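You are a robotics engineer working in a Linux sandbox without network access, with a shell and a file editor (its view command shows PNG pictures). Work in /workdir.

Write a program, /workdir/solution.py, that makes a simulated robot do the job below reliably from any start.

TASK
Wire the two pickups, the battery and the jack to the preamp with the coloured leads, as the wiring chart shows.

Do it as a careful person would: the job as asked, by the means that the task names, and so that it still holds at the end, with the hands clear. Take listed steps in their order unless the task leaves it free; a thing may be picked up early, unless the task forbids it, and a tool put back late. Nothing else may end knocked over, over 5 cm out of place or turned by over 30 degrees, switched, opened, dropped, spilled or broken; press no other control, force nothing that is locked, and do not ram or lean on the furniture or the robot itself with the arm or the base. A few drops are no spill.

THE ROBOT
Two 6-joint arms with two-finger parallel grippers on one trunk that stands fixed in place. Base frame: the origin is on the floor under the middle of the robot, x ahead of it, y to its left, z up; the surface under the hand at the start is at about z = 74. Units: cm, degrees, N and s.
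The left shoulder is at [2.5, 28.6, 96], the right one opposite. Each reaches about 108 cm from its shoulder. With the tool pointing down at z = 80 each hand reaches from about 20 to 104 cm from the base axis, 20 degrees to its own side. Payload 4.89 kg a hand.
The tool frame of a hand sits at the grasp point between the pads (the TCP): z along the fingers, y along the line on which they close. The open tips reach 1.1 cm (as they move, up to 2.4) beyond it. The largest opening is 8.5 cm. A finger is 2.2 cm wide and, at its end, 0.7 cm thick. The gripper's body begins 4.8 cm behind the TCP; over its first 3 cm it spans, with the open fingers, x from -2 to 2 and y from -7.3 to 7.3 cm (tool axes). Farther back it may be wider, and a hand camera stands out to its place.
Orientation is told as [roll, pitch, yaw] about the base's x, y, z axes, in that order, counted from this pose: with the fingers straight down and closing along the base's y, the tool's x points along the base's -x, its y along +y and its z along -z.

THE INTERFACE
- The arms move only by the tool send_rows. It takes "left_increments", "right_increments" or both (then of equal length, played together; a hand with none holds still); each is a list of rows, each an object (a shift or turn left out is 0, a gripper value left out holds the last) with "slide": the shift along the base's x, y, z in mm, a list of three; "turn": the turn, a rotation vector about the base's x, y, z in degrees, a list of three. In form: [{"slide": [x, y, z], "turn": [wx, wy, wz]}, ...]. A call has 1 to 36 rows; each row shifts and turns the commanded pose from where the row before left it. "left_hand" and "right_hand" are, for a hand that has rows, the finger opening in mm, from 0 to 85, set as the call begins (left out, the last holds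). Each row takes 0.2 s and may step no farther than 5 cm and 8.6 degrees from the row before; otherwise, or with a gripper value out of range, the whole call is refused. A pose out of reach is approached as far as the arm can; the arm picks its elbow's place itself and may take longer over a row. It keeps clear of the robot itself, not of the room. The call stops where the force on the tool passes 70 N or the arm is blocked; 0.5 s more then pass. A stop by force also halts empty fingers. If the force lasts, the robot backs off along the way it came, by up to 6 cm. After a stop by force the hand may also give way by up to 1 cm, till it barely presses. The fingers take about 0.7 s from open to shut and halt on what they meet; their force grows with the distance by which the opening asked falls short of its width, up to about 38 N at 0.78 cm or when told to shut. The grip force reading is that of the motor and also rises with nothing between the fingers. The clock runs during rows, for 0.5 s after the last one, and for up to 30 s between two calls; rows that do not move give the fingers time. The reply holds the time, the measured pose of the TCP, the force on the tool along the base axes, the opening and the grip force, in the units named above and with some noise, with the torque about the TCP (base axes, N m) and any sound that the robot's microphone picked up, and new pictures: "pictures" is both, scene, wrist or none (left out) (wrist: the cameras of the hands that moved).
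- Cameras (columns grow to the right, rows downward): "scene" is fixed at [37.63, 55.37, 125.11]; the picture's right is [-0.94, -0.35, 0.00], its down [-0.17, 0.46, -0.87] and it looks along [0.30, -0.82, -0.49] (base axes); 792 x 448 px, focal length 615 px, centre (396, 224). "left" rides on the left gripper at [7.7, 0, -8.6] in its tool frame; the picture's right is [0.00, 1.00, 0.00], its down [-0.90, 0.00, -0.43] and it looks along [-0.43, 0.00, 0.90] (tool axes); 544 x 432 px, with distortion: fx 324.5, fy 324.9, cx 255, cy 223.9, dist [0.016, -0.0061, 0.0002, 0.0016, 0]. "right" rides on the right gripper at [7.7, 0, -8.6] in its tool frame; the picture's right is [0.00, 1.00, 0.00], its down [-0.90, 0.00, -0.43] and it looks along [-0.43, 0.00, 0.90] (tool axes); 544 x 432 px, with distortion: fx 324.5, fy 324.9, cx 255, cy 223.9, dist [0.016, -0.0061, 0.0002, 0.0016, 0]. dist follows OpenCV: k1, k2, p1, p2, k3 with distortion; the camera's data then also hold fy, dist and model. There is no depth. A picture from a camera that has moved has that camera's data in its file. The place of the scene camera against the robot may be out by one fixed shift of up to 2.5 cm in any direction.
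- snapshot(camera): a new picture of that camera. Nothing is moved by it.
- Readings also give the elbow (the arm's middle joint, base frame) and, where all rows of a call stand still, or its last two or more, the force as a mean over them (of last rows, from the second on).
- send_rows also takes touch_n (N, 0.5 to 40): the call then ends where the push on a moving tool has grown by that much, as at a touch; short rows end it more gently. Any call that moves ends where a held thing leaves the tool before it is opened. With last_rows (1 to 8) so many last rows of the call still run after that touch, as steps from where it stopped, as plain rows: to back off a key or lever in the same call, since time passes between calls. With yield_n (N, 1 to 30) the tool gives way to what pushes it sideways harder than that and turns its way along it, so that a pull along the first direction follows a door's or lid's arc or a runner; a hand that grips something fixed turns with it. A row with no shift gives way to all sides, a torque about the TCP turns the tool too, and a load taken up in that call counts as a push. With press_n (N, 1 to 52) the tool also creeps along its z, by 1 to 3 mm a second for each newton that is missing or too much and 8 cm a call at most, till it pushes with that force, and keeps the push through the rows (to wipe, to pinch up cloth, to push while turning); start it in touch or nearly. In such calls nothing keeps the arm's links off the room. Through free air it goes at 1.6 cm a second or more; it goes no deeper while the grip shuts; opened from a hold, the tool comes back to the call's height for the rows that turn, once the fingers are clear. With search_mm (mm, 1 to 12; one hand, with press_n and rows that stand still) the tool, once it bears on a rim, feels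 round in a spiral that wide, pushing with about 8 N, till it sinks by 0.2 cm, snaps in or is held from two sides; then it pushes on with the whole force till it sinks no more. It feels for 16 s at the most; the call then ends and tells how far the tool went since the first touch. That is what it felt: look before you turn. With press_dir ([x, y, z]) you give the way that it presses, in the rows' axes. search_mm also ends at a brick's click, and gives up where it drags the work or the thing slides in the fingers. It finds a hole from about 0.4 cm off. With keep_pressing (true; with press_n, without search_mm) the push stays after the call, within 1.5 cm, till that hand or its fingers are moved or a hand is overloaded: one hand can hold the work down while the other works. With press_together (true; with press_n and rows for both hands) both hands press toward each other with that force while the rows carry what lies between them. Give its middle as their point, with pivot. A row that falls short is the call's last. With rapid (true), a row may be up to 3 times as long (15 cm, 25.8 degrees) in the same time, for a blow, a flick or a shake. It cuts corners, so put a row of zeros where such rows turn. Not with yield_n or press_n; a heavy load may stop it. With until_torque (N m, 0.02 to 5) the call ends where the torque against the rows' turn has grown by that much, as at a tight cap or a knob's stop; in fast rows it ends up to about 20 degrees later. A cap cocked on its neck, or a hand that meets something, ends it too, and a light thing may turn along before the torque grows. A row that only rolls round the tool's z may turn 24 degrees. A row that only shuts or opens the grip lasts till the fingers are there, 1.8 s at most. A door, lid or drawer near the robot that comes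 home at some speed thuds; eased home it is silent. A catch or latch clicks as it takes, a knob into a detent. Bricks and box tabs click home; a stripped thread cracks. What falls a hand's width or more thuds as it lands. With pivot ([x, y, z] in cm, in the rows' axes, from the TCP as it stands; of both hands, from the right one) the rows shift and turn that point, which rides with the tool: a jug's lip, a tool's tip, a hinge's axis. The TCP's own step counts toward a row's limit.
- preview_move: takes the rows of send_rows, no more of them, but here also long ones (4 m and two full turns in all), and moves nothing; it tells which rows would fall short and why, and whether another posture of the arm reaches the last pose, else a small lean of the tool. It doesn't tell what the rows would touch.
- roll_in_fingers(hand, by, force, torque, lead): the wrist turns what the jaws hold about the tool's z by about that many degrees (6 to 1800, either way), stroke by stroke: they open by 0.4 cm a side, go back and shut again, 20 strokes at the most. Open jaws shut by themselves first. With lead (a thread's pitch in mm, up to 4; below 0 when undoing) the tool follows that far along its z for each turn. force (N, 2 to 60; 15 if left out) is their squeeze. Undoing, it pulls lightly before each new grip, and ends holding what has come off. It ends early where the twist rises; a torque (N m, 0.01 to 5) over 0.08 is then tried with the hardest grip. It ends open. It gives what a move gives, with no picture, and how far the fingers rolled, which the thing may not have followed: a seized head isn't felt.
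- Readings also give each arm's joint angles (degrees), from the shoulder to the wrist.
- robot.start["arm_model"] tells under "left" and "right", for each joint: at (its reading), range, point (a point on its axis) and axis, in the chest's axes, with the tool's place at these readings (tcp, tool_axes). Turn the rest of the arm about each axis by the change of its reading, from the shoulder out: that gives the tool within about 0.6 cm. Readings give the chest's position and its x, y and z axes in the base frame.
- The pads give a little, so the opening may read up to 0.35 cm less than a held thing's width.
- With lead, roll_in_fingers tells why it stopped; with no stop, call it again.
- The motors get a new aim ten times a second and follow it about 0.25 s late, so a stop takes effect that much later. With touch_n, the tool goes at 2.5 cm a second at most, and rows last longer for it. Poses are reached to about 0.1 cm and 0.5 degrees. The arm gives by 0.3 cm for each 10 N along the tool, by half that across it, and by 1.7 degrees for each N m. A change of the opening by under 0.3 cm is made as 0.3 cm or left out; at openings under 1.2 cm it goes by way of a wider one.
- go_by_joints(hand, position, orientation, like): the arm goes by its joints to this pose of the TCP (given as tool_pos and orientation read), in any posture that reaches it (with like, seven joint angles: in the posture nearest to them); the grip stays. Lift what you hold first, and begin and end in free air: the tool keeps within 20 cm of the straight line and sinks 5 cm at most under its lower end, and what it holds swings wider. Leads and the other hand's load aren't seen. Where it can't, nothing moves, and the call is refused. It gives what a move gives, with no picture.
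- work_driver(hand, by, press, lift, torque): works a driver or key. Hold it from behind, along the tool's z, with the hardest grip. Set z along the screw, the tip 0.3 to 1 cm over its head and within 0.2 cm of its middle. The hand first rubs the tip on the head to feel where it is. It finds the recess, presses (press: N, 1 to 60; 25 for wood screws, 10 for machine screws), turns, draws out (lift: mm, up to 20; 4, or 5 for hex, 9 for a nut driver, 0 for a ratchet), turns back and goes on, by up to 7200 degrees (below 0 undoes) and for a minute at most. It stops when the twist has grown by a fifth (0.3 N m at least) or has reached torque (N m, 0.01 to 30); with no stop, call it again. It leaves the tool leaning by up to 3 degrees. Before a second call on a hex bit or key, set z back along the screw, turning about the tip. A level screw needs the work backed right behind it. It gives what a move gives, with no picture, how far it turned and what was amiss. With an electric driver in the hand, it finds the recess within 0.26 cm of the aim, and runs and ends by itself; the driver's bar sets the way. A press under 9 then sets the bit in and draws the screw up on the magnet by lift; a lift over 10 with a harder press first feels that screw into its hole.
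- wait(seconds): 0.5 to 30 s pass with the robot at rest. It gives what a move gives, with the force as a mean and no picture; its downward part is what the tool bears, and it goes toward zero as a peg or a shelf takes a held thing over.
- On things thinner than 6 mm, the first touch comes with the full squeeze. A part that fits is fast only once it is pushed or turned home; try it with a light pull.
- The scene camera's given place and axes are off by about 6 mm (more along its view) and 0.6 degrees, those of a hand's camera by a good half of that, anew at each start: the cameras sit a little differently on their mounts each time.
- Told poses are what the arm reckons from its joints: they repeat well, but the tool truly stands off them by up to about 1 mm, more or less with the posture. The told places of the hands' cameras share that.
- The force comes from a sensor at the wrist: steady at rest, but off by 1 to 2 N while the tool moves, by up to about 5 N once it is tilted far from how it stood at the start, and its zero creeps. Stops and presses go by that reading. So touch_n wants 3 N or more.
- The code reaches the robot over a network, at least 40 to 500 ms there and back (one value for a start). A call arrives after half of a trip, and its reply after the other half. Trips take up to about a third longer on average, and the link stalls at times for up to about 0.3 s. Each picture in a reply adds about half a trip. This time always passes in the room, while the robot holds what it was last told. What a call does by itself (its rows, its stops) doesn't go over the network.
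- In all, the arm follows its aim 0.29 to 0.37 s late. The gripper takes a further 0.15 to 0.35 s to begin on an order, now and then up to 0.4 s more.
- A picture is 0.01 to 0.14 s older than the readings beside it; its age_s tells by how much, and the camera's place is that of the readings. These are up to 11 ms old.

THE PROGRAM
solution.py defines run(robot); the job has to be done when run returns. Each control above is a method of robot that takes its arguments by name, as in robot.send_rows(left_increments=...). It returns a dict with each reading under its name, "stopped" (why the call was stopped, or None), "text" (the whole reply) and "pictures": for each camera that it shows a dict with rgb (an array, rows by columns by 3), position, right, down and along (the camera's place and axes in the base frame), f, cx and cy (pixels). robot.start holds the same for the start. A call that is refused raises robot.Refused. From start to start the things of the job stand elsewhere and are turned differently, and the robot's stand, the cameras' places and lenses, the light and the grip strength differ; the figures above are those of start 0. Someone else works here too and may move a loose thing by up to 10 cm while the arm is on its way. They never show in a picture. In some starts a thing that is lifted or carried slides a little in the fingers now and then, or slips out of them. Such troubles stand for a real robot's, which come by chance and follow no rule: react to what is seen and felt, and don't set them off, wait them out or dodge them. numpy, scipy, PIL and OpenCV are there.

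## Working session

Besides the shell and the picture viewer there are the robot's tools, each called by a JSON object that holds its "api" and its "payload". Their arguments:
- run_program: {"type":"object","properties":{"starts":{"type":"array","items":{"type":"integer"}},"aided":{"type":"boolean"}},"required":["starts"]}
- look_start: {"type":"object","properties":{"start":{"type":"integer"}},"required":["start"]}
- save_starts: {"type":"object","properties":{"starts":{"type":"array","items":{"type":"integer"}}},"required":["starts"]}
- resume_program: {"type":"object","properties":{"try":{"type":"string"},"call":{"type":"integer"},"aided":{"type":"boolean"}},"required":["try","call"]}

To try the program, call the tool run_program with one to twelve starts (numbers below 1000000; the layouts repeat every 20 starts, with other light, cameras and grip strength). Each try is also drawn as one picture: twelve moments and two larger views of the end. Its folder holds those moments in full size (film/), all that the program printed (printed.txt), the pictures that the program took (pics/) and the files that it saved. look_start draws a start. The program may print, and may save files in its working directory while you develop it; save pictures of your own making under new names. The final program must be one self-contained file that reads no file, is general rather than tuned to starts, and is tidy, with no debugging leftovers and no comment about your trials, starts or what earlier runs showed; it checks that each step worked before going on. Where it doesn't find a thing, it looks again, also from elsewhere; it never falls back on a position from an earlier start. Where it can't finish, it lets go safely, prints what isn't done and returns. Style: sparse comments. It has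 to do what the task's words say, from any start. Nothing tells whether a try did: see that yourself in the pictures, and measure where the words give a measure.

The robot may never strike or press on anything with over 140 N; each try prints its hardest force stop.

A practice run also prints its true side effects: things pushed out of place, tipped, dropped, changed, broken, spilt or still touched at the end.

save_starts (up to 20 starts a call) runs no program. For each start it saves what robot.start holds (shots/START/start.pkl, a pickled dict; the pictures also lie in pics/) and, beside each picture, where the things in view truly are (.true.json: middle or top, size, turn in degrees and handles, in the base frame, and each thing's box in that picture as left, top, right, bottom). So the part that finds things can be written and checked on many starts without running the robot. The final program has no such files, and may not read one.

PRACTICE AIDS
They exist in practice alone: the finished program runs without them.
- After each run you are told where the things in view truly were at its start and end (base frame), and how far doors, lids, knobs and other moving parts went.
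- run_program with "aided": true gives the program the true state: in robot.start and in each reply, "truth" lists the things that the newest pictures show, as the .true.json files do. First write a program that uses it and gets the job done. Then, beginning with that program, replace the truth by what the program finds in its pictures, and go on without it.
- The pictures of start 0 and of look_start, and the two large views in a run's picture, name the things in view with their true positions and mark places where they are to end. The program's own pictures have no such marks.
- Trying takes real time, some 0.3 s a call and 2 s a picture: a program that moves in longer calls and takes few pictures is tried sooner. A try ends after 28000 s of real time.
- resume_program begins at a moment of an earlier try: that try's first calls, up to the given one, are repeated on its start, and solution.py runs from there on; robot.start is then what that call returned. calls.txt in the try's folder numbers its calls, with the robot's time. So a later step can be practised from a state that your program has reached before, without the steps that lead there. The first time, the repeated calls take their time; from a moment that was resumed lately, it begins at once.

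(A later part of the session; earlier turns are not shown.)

```bash
cd /workdir && cat src/a_head.py src/b_see.py
```

```text
"""Wires the pickups, the battery and the jack to the preamp. Lengths in cm, angles in degrees."""
from dataclasses import dataclass, field, replace
from functools import cached_property

import cv2
import numpy as np
from scipy.optimize import least_squares
from scipy.spatial.transform import Rotation

# The wiring chart: the two sockets of each lead.
WIRING = {
    "red": ("battery", "preamp 9 V"),
    "green": ("neck pickup", "preamp NECK"),
    "blue": ("bridge pickup", "preamp BRIDGE"),
    "yellow": ("jack", "preamp OUT"),
}
COLOURS = {name: colour for colour, names in WIRING.items() for name in names}

# Board frame: on the table under the middle of the preamp's face, x into the sockets, y to the left.
# For each socket: its y, and how its hole and its rim stand out from the face round it.
SOCKETS = {
    "jack": (-22.2, -0.6, 0.6),
    "bridge pickup": (-13.5, -0.2, 1.0),
    "preamp BRIDGE": (-5.1, -0.4, 1.0),
    "preamp OUT": (-1.7, -0.4, 1.0),
    "preamp 9 V": (1.7, -0.4, 1.0),
    "preamp NECK": (5.1, -0.4, 1.0),
    "neck pickup": (13.5, -1.0, -0.2),
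    "battery": (22.5, -0.2, 1.0),
}
SOCKET_HEIGHT = 3.27
HOLE_RADIUS, RIM_RADIUS = 0.185, 0.245

# Patches of the board: x range, y range, height, and log colour against the bench (red/green, blue/green, green).
BOARD_PATCHES = [
    ((0.3, 5.7), (-7.1, 7.1), 4.7, (-0.8, 0.25, -0.5)),
    ((0.3, 3.4), (9.4, 17.6), 4.3, (-0.15, 0.25, 0.3)),
    ((0.3, 3.4), (-17.6, -9.4), 4.3, (-0.2, 0.45, -1.1)),
    ((0.3, 2.9), (20.2, 24.8), 4.6, (-0.2, 0.5, -1.1)),
    ((0.3, 2.9), (-24.2, -20.2), 4.6, (-0.25, 0.5, -0.5)),
    ((-0.2, -0.2), (-25.5, 25.5), 0.4, (0.35, 0.0, -1.1)),
    ((-0.2, -0.2), (-25.5, 25.5), 1.9, (0.35, 0.0, -1.1)),
    ((-3.0, -0.6), (-25.5, 25.5), 0.0, (0.0, 0.0, 0.0)),
]

# Log colour of each lead against the bench: red/green and blue/green.
HUES = {"red": (0.8, 0.22), "green": (-0.88, -0.18), "blue": (-0.62, 0.86), "yellow": (-0.1, -0.6)}

# Along a plug, from its middle toward the pin.
BOOT_END, BODY_BACK, BODY_FRONT, PIN_TIP = -2.5, -1.5, 1.1, 2.5
BODY_RADIUS, BOOT_RADIUS, CORD_RADIUS = 0.5, 0.36, 0.18
CORD_LENGTH, CORD_STEP = 33.0, 0.75

UP = np.array([0.0, 0.0, 1.0])


def lead_span(colour):
    first, second = WIRING[colour]
    return abs(SOCKETS[first][0] - SOCKETS[second][0])


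def heading(yaw):
    return Rotation.from_euler("z", yaw, degrees=True).as_matrix()


def wrap(angle):
    return (angle + 180) % 360 - 180


def grid(*axes):
    return np.stack(np.meshgrid(*axes, indexing="ij"), -1)


def lattice(*axes):
    return grid(*axes).reshape(-1, len(axes))


def span(low, high, step):
    return np.linspace(low, high, int(round((high - low) / step)) + 1)


def placed(points, poses):
    """Points of a thing's own frame in the base frame, for each pose (x, y, z, yaw)."""
    poses = np.asarray(poses, float)[..., None, :]
    cos, sin = np.cos(np.radians(poses[..., 3])), np.sin(np.radians(poses[..., 3]))
    x, y, z = np.atleast_2d(points).T
    return poses[..., :3] + np.stack([cos * x - sin * y, sin * x + cos * y, z + 0 * cos], -1)


def ahead(pose, along):
    return np.concatenate([placed([along, 0, 0], pose)[..., 0, :], pose[..., 3:]], -1)


def distance(a, b):
    """Seen from above."""
    return np.linalg.norm(a[..., :2] - b[..., :2], axis=-1)


def leftward(direction, offset):
    """Above 0 where the offset leads to the left of the direction."""
    return direction[0] * offset[1] - direction[1] * offset[0]


def climb(score, pose, steps, rounds):
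    """The pose near the given one with the best score, by ever finer grids."""
    offsets = lattice(*[np.arange(-2, 3) * step if step else [0.0] for step in steps])
    for level in range(rounds):
        poses = pose + offsets / 2 ** level
        scores = score(poses)
        pose = poses[scores.argmax()]
    return pose, scores.max()


class Camera:
    """What has been learnt about a hand's camera."""

    def __init__(self):
        self.mount = np.zeros(6)
        self.bench = np.array([200.0, 160.0, 103.0])


class View:
    """One picture of a hand's camera."""

    def __init__(self, picture, camera, opening=8.5):
        self.picture, self.camera, self.opening = picture, camera, opening
        self.rgb = picture["rgb"].astype(np.float32)
        self.told_axes = Rotation.from_matrix(np.column_stack([picture[k] for k in ("right", "down", "along")]))

    def pose(self, mount=None):
        mount = self.camera.mount if mount is None else mount
        axes = self.told_axes * Rotation.from_rotvec(mount[3:], degrees=True)
        return self.picture["position"] + self.told_axes.apply(mount[:3]), axes.as_matrix()

    def project(self, points, mount=None):
        origin, axes = self.pose(mount)
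        local = (np.asarray(points) - origin) @ axes
        x, y = np.moveaxis(np.clip(local[..., :2] / np.maximum(local[..., 2:], 0.1), -1.5, 1.5), -1, 0)
        lens = self.picture
        k1, k2, p1, p2, k3 = lens.get("dist", np.zeros(5))
        r2 = x * x + y * y
        radial = 1 + r2 * (k1 + r2 * (k2 + r2 * k3))
        u = x * radial + 2 * p1 * x * y + p2 * (r2 + 2 * x * x)
        v = y * radial + 2 * p2 * x * y + p1 * (r2 + 2 * y * y)
        return np.stack([lens["f"] * u + lens["cx"], lens.get("fy", lens["f"]) * v + lens["cy"]], -1)

    def sample(self, layer, points):
        pixels = self.project(points).astype(np.float32)
        flat = np.resize(pixels, (pixels.size // 2000 + 1, 1000, 2))
        values = cv2.remap(layer, flat, None, cv2.INTER_LINEAR).reshape(-1, *layer.shape[2:])
        return values[:pixels.size // 2].reshape(*pixels.shape[:-1], *layer.shape[2:])

    def on_level(self, point, height):
        """The place at that height which the picture shows in line with the point."""
        origin, _ = self.pose()
        return origin + (point - origin) * (height - origin[2]) / (point[2] - origin[2])

    @cached_property
    def clear(self):
        """1 where the fingers don't hide the room."""
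        mask = np.ones(self.rgb.shape[:2], np.float32)
        lens, half = self.picture, self.opening / 2
        tip = 2.5 - 1.3 * (self.opening / 8.5) ** 3
        for side in (-1, 1):
            corners = np.array([(x, side * y, z) for x in (-1.4, 1.4) for y, z in
                                ((half - 0.3, tip), (half + 1.3, tip), (half - 0.3, -3.0), (half + 5.0, -3.0))])
            local = (corners - [7.7, 0, -8.6]) @ np.array([[0, 1, 0], [-0.902, 0, -0.431], [-0.431, 0, 0.902]]).T
            pixels = local[:, :2] / local[:, 2:] * lens["f"] + [lens["cx"], lens["cy"]]
            cv2.fillConvexPoly(mask, cv2.convexHull(pixels.astype(np.int32)), 0.0)
        return mask

    @cached_property
    def tint(self):
        """Log colour against the bench: red/green, blue/green and green."""
        floor = 0.05 * self.camera.bench[1]
        log = np.log((cv2.GaussianBlur(self.rgb, (0, 0), 0.6) + floor) / (self.camera.bench + floor))
        red, green, blue = np.moveaxis(log, -1, 0)
        return np.stack([red - green, blue - green, green], -1).astype(np.float32)

    @cached_property
    def surround(self):
        small = cv2.resize(self.picture["rgb"], None, fx=0.25, fy=0.25, interpolation=cv2.INTER_AREA)
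        return cv2.resize(cv2.medianBlur(small, 17), self.rgb.shape[1::-1]).astype(np.float32) + 1

    @cached_property
    def dark(self):
        return np.clip((0.8 - self.rgb.max(-1) / self.surround.max(-1)) / 0.5, 0, 1)

    @cached_property
    def hues(self):
        """For each lead, how much of each pixel shows its colour."""
        layers = {}
        for colour, hue in HUES.items():
            hue = np.array(hue, np.float32)
            along = self.tint[..., :2] @ hue / (hue @ hue)
            across = np.abs(self.tint[..., :2] @ np.array([hue[1], -hue[0]])) / (hue @ hue)
            layers[colour] = np.clip((along - 0.15) / 0.6, 0, 1) * np.clip(2 - 4 * across / np.maximum(along, 0.5), 0, 1)
        lit = self.rgb[..., :2].sum(-1) / self.surround[..., :2].sum(-1)
        layers["yellow"] *= np.clip((lit - 0.6) / 0.3, 0, 1)
        return layers

    @cached_property
    def clutter(self):
        """1 where something other than the bare bench shows."""
        return np.clip((np.linalg.norm(self.tint[..., :2], axis=-1) - 0.16) / 0.2, 0, 1)

    def foreign(self, colour):
        """How much of each pixel shows another lead. Against the bench, grey looks half blue."""
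        return np.max([np.clip(3 * layer - 1.8, 0, 1) if other == "blue" else layer
                       for other, layer in self.hues.items() if other != colour], 0)


class Board:
    """The board's pose, fitted together with the cameras' mounts to sightings of its sockets and touches on the table."""

    def __init__(self, pose):
        self.pose = np.array(pose, float)
        self.guess = self.pose.copy()
        self.sightings, self.touches = [], []

    @property
    def table(self):
        return self.pose[2]

    @property
    def yaw(self):
        return self.pose[3]

    def to_base(self, point):
        return self.pose[:3] + np.asarray(point, float) @ heading(self.yaw).T

    def to_board(self, point):
        return (point - self.pose[:3]) @ heading(self.yaw)

    def socket(self, name):
        return self.to_base([0, SOCKETS[name][0], SOCKET_HEIGHT])

    def seat(self, name):
        """The pose of a plug that is home in the socket."""
        return np.array([*self.to_base([-BODY_FRONT, SOCKETS[name][0], SOCKET_HEIGHT]), self.yaw])

    def rim_match(self, view, name, reach, step=0.025):
        """How well the picture fits the socket at each shift (y, z) over its face."""
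        origin, _ = view.pose()
        centre = self.socket(name)
        _, hole, rim = SOCKETS[name]
        near, wide = span(-0.375, 0.375, step), span(-0.375 - reach, 0.375 + reach, step)
        radius = np.linalg.norm(grid(near, near), axis=-1)
        pattern = np.select([radius < HOLE_RADIUS, radius < RIM_RADIUS], [hole, rim]).astype(np.float32)
        patch = view.sample(view.rgb, centre + grid([0.0], wide, wide)[0] @ heading(self.yaw).T) @ np.float32([1, 0.2, 0.5])
        pixel = np.linalg.norm(centre - origin) / view.picture["f"] / step
        patterns = [cv2.GaussianBlur(pattern, (0, 0), blur * pixel) for blur in (0.7, 1.3)]
        return np.max([cv2.matchTemplate(patch, p, cv2.TM_CCOEFF_NORMED) for p in patterns], 0)

    def shows(self, view, name):
        centre = self.socket(name)
        sight = centre - view.pose()[0]
        face_on = sight @ heading(self.yaw)[:, 0] / np.linalg.norm(sight)
        return face_on > 0.45 and view.sample(view.clear, centre + lattice([0], [-0.5, 0.5], [-0.5, 0.5])).min() > 0.99

    def find_socket(self, view, name, reach, shift=(0, 0)):
        """Where on its face the picture shows the socket, within reach of the given shift."""
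        wide = reach + np.abs(shift).max()
        match = self.rim_match(view, name, wide)
        shifts = grid(*[np.linspace(-wide, wide, len(match))] * 2)
        allowed = np.linalg.norm(shifts - shift, axis=-1) < reach - 0.03
        i, j = np.unravel_index(np.where(allowed, match, -1).argmax(), match.shape)
        near = match[i - 1:i + 2, j - 1:j + 2]
        if match[i, j] < max(0.6, near.max()):
            return None
        fine = np.array([(a - c) / (2 * (a - 2 * b + c) - 1e-9) for a, b, c in (near[:, 1], near[1])])
        return self.socket(name) + heading(self.yaw) @ [0, *(shifts[i, j] + fine * 2 * wide / (len(match) - 1))]

    def sight(self, view, reach):
        """Takes in the sockets that the picture shows, and tells how many."""
        names = [name for name in SOCKETS if self.shows(view, name)]
        if len(names) < 2:
            return 0
        total = sum(self.rim_match(view, name, reach).clip(0.2, 1) for name in names)
        shift = (np.array(np.unravel_index(total.argmax(), total.shape)) / (len(total) - 1) * 2 - 1) * reach
        found = {name: self.find_socket(view, name, 0.3, shift) for name in names}
        pixels = {name: view.project(point) for name, point in found.items() if point is not None}
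        if len(pixels) < 2:
            return 0
        self.sightings.append((view, pixels))
        self.fit()
        return len(pixels)

    def fit(self):
        cameras = list({id(view.camera): view.camera for view, _ in self.sightings}.values())

        def errors(values):
            pose, mounts = values[:4], values[4:].reshape(-1, 6)
            parts = [(pose - self.guess) / [2, 2, 0.4, 3], mounts.ravel() / 0.3, (pose[2] - np.array(self.touches)) / 0.06]
            for view, pixels in self.sightings:
                points = placed([[0, SOCKETS[name][0], SOCKET_HEIGHT] for name in pixels], pose)
                parts.append((view.project(points, mounts[cameras.index(view.camera)]) - list(pixels.values())).ravel() / 0.6)
            return np.concatenate(parts)

        values = least_squares(errors, np.concatenate([self.pose] + [c.mount for c in cameras]), loss="soft_l1", f_scale=2).x
        self.pose = values[:4]
        for camera, mount in zip(cameras, values[4:].reshape(-1, 6)):
            camera.mount = mount


def find_board(view, table):
    """Rough pose of the board, and the share of the colours' variation that it explains."""
    points, tints = [], []
    for xs, ys, height, tint in BOARD_PATCHES:
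        patch = lattice(span(*xs, 1.2), span(*ys, 1.5), [height])
        points.append(patch)
        tints.append(np.tile(tint, (len(patch), 1)))
    points, tints = np.vstack(points), np.vstack(tints).astype(np.float32)
    layer = np.dstack([cv2.GaussianBlur(view.tint, (0, 0), 1.5), view.clear])

    def score(poses):
        seen = view.sample(layer, placed(points, poses))
        misfit = ((seen[..., :3] - tints) ** 2 @ np.float32([4, 4, 1])).clip(0, 1)
        return (seen[..., 3] * (1 - misfit) + (1 - seen[..., 3]) * 0.35).mean(-1)

    poses = lattice(span(55, 100, 1.0), span(-30, 30, 2.0), [table], span(-20, 20, 4.0))
    best = poses[np.concatenate([score(part) for part in np.array_split(poses, 20)]).argmax()]
    return climb(score, best, (0.5, 1.0, 0, 2.0), 4)


def plug_score(view, colour, poses):
    """How well a level plug at each pose fits the picture: about 1 at best."""
    def mean(layer, along, aside, height):
        return view.sample(layer, placed(lattice(along, aside, [height]), poses)).mean(-1)

    hue = view.hues[colour]
    body = mean(hue, span(BODY_BACK + 0.1, BODY_FRONT - 0.1, 0.2), [-0.33, 0, 0.33], 0.3)
    boot = mean(view.dark * (1 - hue), span(BOOT_END + 0.15, BODY_BACK - 0.1, 0.15), [-0.13, 0.13], 0.25)
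    cord = mean(hue, span(BOOT_END - 0.6, BOOT_END - 0.2, 0.2), [0], 0.0)
    flanks = mean(hue, span(BODY_BACK, BODY_FRONT, 0.65), [-0.75, 0.75], 0.0)
    ahead = mean(hue, span(BODY_FRONT + 0.1, BODY_FRONT + 0.9, 0.2), [-0.15, 0.15], 0.4)
    return np.sqrt(body * (0.1 + 0.75 * boot + 0.15 * cord)) * body - 0.3 * flanks - 0.3 * ahead


def find_plugs(view, colour, places):
    """Score and pose of the plugs of that colour that lie at some of the places, the clearest first."""
    disc = lattice([-0.3, 0, 0.3], [-0.3, 0, 0.3], [0.3])
    places = places[view.sample(view.hues[colour] * view.clear, places[:, None] + disc).mean(-1) > 0.5]
    plugs = []
    if len(places):
        yaws = span(-180, 165, 15)
        poses = np.column_stack([np.repeat(places, len(yaws), 0), np.tile(yaws, len(places))])
        scores = np.concatenate([plug_score(view, colour, part) for part in np.array_split(poses, len(poses) // 5000 + 1)])
        while scores.max() > 0.2 and len(plugs) < 5:
            start = poses[scores.argmax()]
            pose, score = climb(lambda p: plug_score(view, colour, p), start, (0.15, 0.15, 0, 5), 3)
            scores[(distance(poses, start) < 0.9) & (np.abs(wrap(poses[:, 3] - start[3])) < 120)] = 0
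            if score > 0.35 and not any(distance(pose, p) < 0.9 and abs(wrap(pose[3] - p[3])) < 120 for _, p in plugs):
                plugs.append((score, pose))
    return sorted(plugs, key=lambda plug: -plug[0])


def trace_cord(view, colour, pose):
    """Poses along the cord that leaves the plug at that pose, each heading back toward the plug."""
    turns = span(-28, 28, 7)
    paths = ahead(pose, BOOT_END)[None, None]
    scores = np.zeros(1)
    for _ in range(round(CORD_LENGTH / CORD_STEP)):
        poses = np.repeat(paths[:, -1], len(turns), 0)
        bends = np.tile(turns, len(paths))
        poses[:, 3] += bends
        points = placed(lattice([-0.5 * CORD_STEP, -CORD_STEP], [0], [0]), poses)
        poses[:, :3] = points[:, 1]
        scores = np.repeat(scores, len(turns)) + view.sample(view.hues[colour], points).mean(-1) - (bends / 70) ** 2
        order = np.argsort(-scores)
        _, first = np.unique(np.round(poses[order] / [0.2, 0.2, 1, 10]), axis=0, return_index=True)
        kept = order[np.sort(first)[:150]]
        paths, scores = np.concatenate([paths[kept // len(turns)], poses[kept, None]], 1), scores[kept]
    return paths[0]


def cord_score(view, colour, poses):
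    def mean(aside):
        return view.sample(view.hues[colour], placed(lattice(span(-1.1, 1.1, 0.275), aside, [0]), poses)).mean(-1)

    return mean([-0.12, 0, 0.12]) - 0.5 * mean([-0.35, 0.35])


def crowding(views, colour, pose, inner=1.1):
    """How much lies in the way of fingers that come down round the pose: 0 to 1."""
    along = span(-1.2, 1.2, 0.3)
    space = placed(lattice(along, span(-1.6, 1.6, 0.2), span(0, 3.2, 0.4)), pose)
    soles = placed(lattice(along, np.outer([-1, 1], span(inner, 1.6, 0.25)).ravel(), [0]), pose)
    found = []
    for points, layer in ((space, lambda view: view.foreign(colour)), (soles, lambda view: view.clutter)):
        seen = np.array([view.sample(view.clear, points) > 0.99 for view in views])
        taken = np.where(seen, [view.sample(layer(view), points) for view in views], 1).min(0) * seen.any(0)
        found.append(np.sort(taken)[-3:].mean())
    return max(found)


def body_shifts(view, colour, pose):
    """How far ahead of their places at that pose the picture shows the two ends of a plug's body."""
    shifts = span(-1.8, 1.8, 0.03)

    def steps(along, height):
        hue = view.sample(view.hues[colour], placed(lattice(along + shifts, [-0.15, 0, 0.15], [height]), pose))
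        return np.convolve(hue.reshape(-1, 3).mean(-1), np.r_[np.ones(12), 0, -np.ones(12)], "valid")

    return shifts[12 + steps(BODY_BACK, BOOT_RADIUS).argmax()], shifts[12 + steps(BODY_FRONT, BODY_RADIUS).argmin()]


def body_cover(view, layer, pose, aside=(-0.2, 0, 0.2)):
    return view.sample(layer, placed(lattice(span(BODY_BACK + 0.3, BODY_FRONT - 0.3, 0.1), aside, [0.4]), pose)).mean()


def body_shows(view, colour, pose):
    hue = view.hues[colour] * view.clear
    return body_cover(view, hue, pose) - body_cover(view, hue, pose, (-1.1, 1.1)) > 0.35
```

```bash
cd /workdir && cat src/c_scene.py src/d_arm.py
```

```text
MAP_CORNER, MAP_STEP = np.array([-40.0, -40.0, 0.0]), 0.25


@dataclass(eq=False)
class End:
    """A loose end of a lead: its plug's pose, and its cord from there on. A hidden plug is placed by its cord."""
    colour: str
    plug: np.ndarray
    cord: np.ndarray
    seen: bool = True

    @property
    def middle(self):
        return self.cord[len(self.cord) // 2]


class Scene:
    """The leads as some pictures from above show them."""

    def __init__(self, board, views, seated):
        self.board, self.views = board, views
        self.open = {colour: [name for name in names if name not in seated] for colour, names in WIRING.items()}
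        self.ends = {colour: self.find_ends(colour) for colour, names in self.open.items() if names}
        self.loose = [colour for colour, ends in self.ends.items() if ends]
        self.cells = board.to_base(MAP_CORNER + MAP_STEP * grid(np.arange(161), np.arange(361), [1])[:, :, 0])
        self.clear = [view.sample(view.clear, self.cells) > 0.99 for view in views]
        bare = np.any([clear & (view.sample(view.clutter, self.cells) < 0.4) for view, clear in zip(views, self.clear)], 0)
        self.off_bench = cv2.morphologyEx(np.uint8(~bare), cv2.MORPH_OPEN, np.ones((11, 11)))
        self.free_cord = {end: self.find_free_cord(end) for ends in self.ends.values() for end in ends}

    def seats(self, colour):
        return [self.board.seat(name) for name in WIRING[colour] if name not in self.open[colour]]

    def find_ends(self, colour):
        board, seats = self.board, self.seats(colour)
        places = board.to_base(lattice(span(-33, -0.7, 0.3), span(-36, 45, 0.3), [BODY_RADIUS]))
        found = []
        for view in self.views:
            for score, plug in find_plugs(view, colour, places):
                on_board = board.to_board(ahead(plug, BOOT_END)[:3])[0] > -0.3
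                if not on_board and all(distance(view.on_level(seat[:3], plug[2]), plug) > 2 for seat in seats):
                    shown, cord = self.follow(view, colour, plug)
                    if shown > 0.2:
                        found.append((score + shown, view, End(colour, plug, cord)))
        kept = []
        for _, view, end in sorted(found, key=lambda item: -item[0]):
            if not any(self.same(end, other, view is other_view) for other_view, other in kept):
                kept.append((view, end))
        ends = [end for _, end in kept[:2 - len(seats)]]
        known = seats + [end.plug for end in ends]
        if len(known) == 1:
            cord = self.cord_toward(colour, known[0])
            ends.append(End(colour, ahead(cord[0], -BOOT_END), cord, seen=False))
        return ends

    @staticmethod
    def same(end, other, one_view):
        gap, turn = distance(end.plug, other.plug), abs(wrap(end.plug[3] - other.plug[3]))
        return gap < 0.9 or gap < 1.6 and turn > 150 or not one_view and gap < 3 and turn < 20

    def follow(self, view, colour, plug):
        cord = trace_cord(view, colour, np.append(view.on_level(plug[:3], self.board.table + 0.25), plug[3]))
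        on_bench = self.board.to_board(cord[:, :3])[:, 0] < 0
        return np.mean(view.sample(view.hues[colour], cord[:, :3]) * on_bench), cord

    def cord_toward(self, colour, plug):
        """The cord as followed from that plug, but told from its far end."""
        _, cord = max((self.follow(view, colour, plug) for view in self.views), key=lambda item: item[0])
        return cord[::-1] + [0, 0, 0, 180]

    def find_free_cord(self, end):
        """Index and pose of the places where the end's cord lies single on the bench, as followed from either end."""
        places = []
        for cord in (end.cord, self.cord_toward(end.colour, self.other_plug(end))):
            shown = np.max([cord_score(view, end.colour, cord) for view in self.views], 0) > 0.3
            inside = self.clearance(self.off_bench, cord)
            apart = np.abs(np.subtract.outer(*[np.arange(len(cord))] * 2)) > 5
            single = np.where(apart, distance(cord[:, None], cord), np.inf).min(-1) > 1.2
            places += [(index, cord[index]) for index in range(3, 32) if shown[index] and single[index] and inside[index] > 1.5]
        return places

    def other_plug(self, end):
        return (self.seats(end.colour) + [other.plug for other in self.ends[end.colour] if other is not end])[0]

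    def pose_of(self, colour):
        """Of a loose lead's U: between its plugs, heading away from its bend."""
        plugs, bend = np.mean([(end.plug[:3], end.middle[:3]) for end in self.ends[colour]], 0)
        x, y, _ = (plugs - bend) @ heading(self.board.yaw)
        return np.append(plugs, self.board.yaw + np.degrees(np.arctan2(y, x)))

    def side(self, end):
        """1 for the left leg of a loose lead's U, -1 for the right one."""
        other = next(other for other in self.ends[end.colour] if other is not end)
        legs = np.array([end.cord[14], other.cord[14]])
        return 1 if leftward(end.plug + other.plug - legs.sum(0), legs[0] - legs[1]) > 0 else -1

    def covered(self, colour, top):
        """The length of the lead's cord over which the other lead shows."""
        cord = self.ends[colour][0].cord
        points = placed(lattice(span(-CORD_STEP, 0, 0.15), [-0.15, 0, 0.15], [0]), cord).reshape(-1, 3, 3)
        lengths = []
        for view in self.views:
            own, other = (view.sample(view.hues[name], points).max(-1) for name in (colour, top))
            lengths.append(0.125 * np.sum((own < 0.3) & (other > 0.6)))
        return max(lengths)

    def lies_on(self, top, colour):
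        """How clearly one loose lead lies on the other: 0 to 1."""
        return np.clip(4 * (self.covered(colour, top) - self.covered(top, colour)), 0, 1)

    def burden(self, colours):
        """How many of the other loose leads lie on these."""
        return sum(self.lies_on(top, colour) for colour in colours for top in self.loose if top not in colours)

    def outline(self, colour):
        """Points along a loose lead, from pin to pin."""
        parts = [(placed(lattice(span(BOOT_END, PIN_TIP, 1), [0], [0]), end.plug), end.cord[:24, :3]) for end in self.ends[colour]]
        return np.vstack([points for part in parts for points in part])

    def cell(self, points):
        index = np.round((self.board.to_board(points[..., :3]) - MAP_CORNER)[..., :2] / MAP_STEP)
        return np.clip(index, 0, np.array(self.off_bench.shape) - 1).astype(np.int32)

    def clearance(self, mask, points):
        rows, columns = np.moveaxis(self.cell(points), -1, 0)
        return MAP_STEP * cv2.distanceTransform(1 - mask, cv2.DIST_L2, 5)[rows, columns]

    def room(self, colour, points, staying=()):
        """How far each point is from the bench's edge, from other things, and from the lead's own parts that stay."""
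        taken = self.off_bench.copy()
        for view, clear in zip(self.views, self.clear):
            own = cv2.dilate(view.hues[colour], np.ones((5, 5))) > 0.2
            taken |= clear & (view.sample(view.clutter * ~own, self.cells) > 0.4)
        for line in staying:
            cv2.polylines(taken, [self.cell(line)[:, ::-1].copy()], False, 1, 3)
        return self.clearance(taken, points)


def tool_axes(pose):
    """A hand's pose is x, y, z, yaw, and the tilt of its fingers forward."""
    return Rotation.from_euler("yz", [180 - pose[4], pose[3]], degrees=True)


class Arm:
    def __init__(self, robot, name):
        self.robot, self.name = robot, name
        self.side = 1 if name == "left" else -1
        self.camera = Camera()
        self.reply = robot.start
        self.base = np.array(robot.start["chest position"]) + robot.start["arm_model"][name]["point"][0]
        self.aim, self.aim_axes = self.position, self.axes
        self.aim_weight = 1
        self.yaw = self.reading("orientation")[2]
        self.opening = self.width

    def reading(self, key):
        return np.array(self.reply[f"{self.name}_{key}"], float)

    @property
    def position(self):
        return self.reading("tool_pos")

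    @property
    def axes(self):
        return Rotation.from_euler("xyz", self.reading("orientation"), degrees=True) * tool_axes(np.zeros(5))

    @property
    def force(self):
        return self.reading("mean force" if f"{self.name}_mean force" in self.reply else "ft_force")

    @property
    def width(self):
        return float(self.reading("gripper_width"))

    @property
    def clicked(self):
        return any(line.startswith("heard") and "snap" in line for line in self.reply["text"].splitlines())

    @property
    def pose(self):
        """The commanded pose."""
        _, pitch, yaw = (self.aim_axes * tool_axes(np.zeros(5)).inv()).as_euler("xyz", degrees=True)
        return np.array([*self.aim, self.yaw + wrap(yaw - self.yaw), -pitch])

    def shifted(self, shift):
        return self.pose + [*shift, 0, 0]

    def margin(self, pose):
        """How far the arm is from full stretch at that pose; below 0 if it or the wrist can't get there."""
        fingers = tool_axes(pose).apply(UP)
        wrist = pose[:3] - 24.2 * fingers - self.base
        bearing = np.degrees(np.arctan2(wrist[1], wrist[0]) + self.side * np.arcsin(13.4 / max(np.hypot(*wrist[:2]), 14)))
        across = heading(bearing)[:, 1]
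        forward = np.cross(fingers, across)
        stretch = np.linalg.norm(wrist + 13.4 * self.side * across - 10.0 * forward / np.linalg.norm(forward))
        return min(80.7 - stretch, stretch - 25, 170 - abs(pose[3] - bearing), 32 + self.side * pose[1])

    def turned(self, pose):
        """The same pose with the yaw that suits the wrist."""
        return max((pose + [0, 0, 0, wrap(pose[3]) - pose[3] + turn, 0] for turn in (0, -360, 360)), key=self.margin)

    def nearest(self, pose):
        """The pose, drawn toward the shoulder till it is within reach."""
        inward = np.r_[(self.base - pose[:3])[:2] / distance(self.base, pose), 0, 0, 0]
        poses = [self.turned(pose + step * inward) for step in range(25)]
        return next((near for near in poses if self.margin(near) > 0), poses[0])

    def move(self, *poses, speed=20.0, opening=None, rest=0, picture=False, **options):
        """Goes through the poses in straight lines, and tells whether it got to the last one."""
        path, last = [], self.pose
        for pose in poses:
            rows = max(np.linalg.norm((pose - last)[:3]) / (0.2 * speed), np.linalg.norm((pose - last)[3:]) / 7.5, 1)
            path.extend(np.linspace(last, pose, int(np.ceil(rows)) + 1)[1:])
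            last = pose
        path.extend([last] * max(rest, 2 * picture))
        if opening is not None:
            self.opening = opening
            options[f"{self.name}_hand"] = 10 * opening
        while path:
            part, path = path[:36], path[36:]
            if picture and not path:
                options["pictures"] = "wrist"
            if not self.play(part, options):
                return False
        return True

    def play(self, path, options):
        rows, place, axes = [], self.aim, self.aim_axes
        for pose in path:
            turn = (tool_axes(pose) * axes.inv()).as_rotvec(degrees=True)
            rows.append({"slide": (10 * (pose[:3] - place)).round(4).tolist(), "turn": turn.round(4).tolist()})
            place, axes = pose[:3], tool_axes(pose)
        self.reply = self.robot.send_rows(**{f"{self.name}_increments": rows}, **options)
        arrived = not self.reply["stopped"] and "out of reach" not in self.reply["text"]
        if arrived:
            self.yaw = path[-1][3]
        else:
            self.yaw = min(path, key=lambda pose: np.linalg.norm(pose[:3] - self.position) +
                           10 * (tool_axes(pose).inv() * self.axes).magnitude())[3]
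        # The commanded pose isn't told: it is taken from the readings after a stop, then averaged while unloaded.
        self.aim_weight = min(self.aim_weight + 1, 8) if arrived else 1
        gain = 1 / self.aim_weight if not arrived or np.linalg.norm(self.force) < 3 else 0
        self.aim = place + gain * (self.position - place)
        self.aim_axes = Rotation.from_rotvec(gain * (self.axes * axes.inv()).as_rotvec()) * axes
        return arrived

    def grip(self, opening, **options):
        return self.move(opening=opening, rest=4, **options)

    def view(self):
        """The picture of the last call, or a new one if that is missing or badly exposed."""
        picture = (self.reply.get("pictures") or {}).get(self.name)
        for _ in range(6):
            if picture is not None:
                if np.percentile(picture["rgb"][::4, ::4, 1], 90) > 0.4 * self.camera.bench[1]:
                    break
            picture = self.robot.snapshot(camera=self.name)["pictures"][self.name]
        return View(picture, self.camera, self.width)

    def look(self, *poses, **options):
        self.move(*poses, picture=True, **options)
        return self.view()
```

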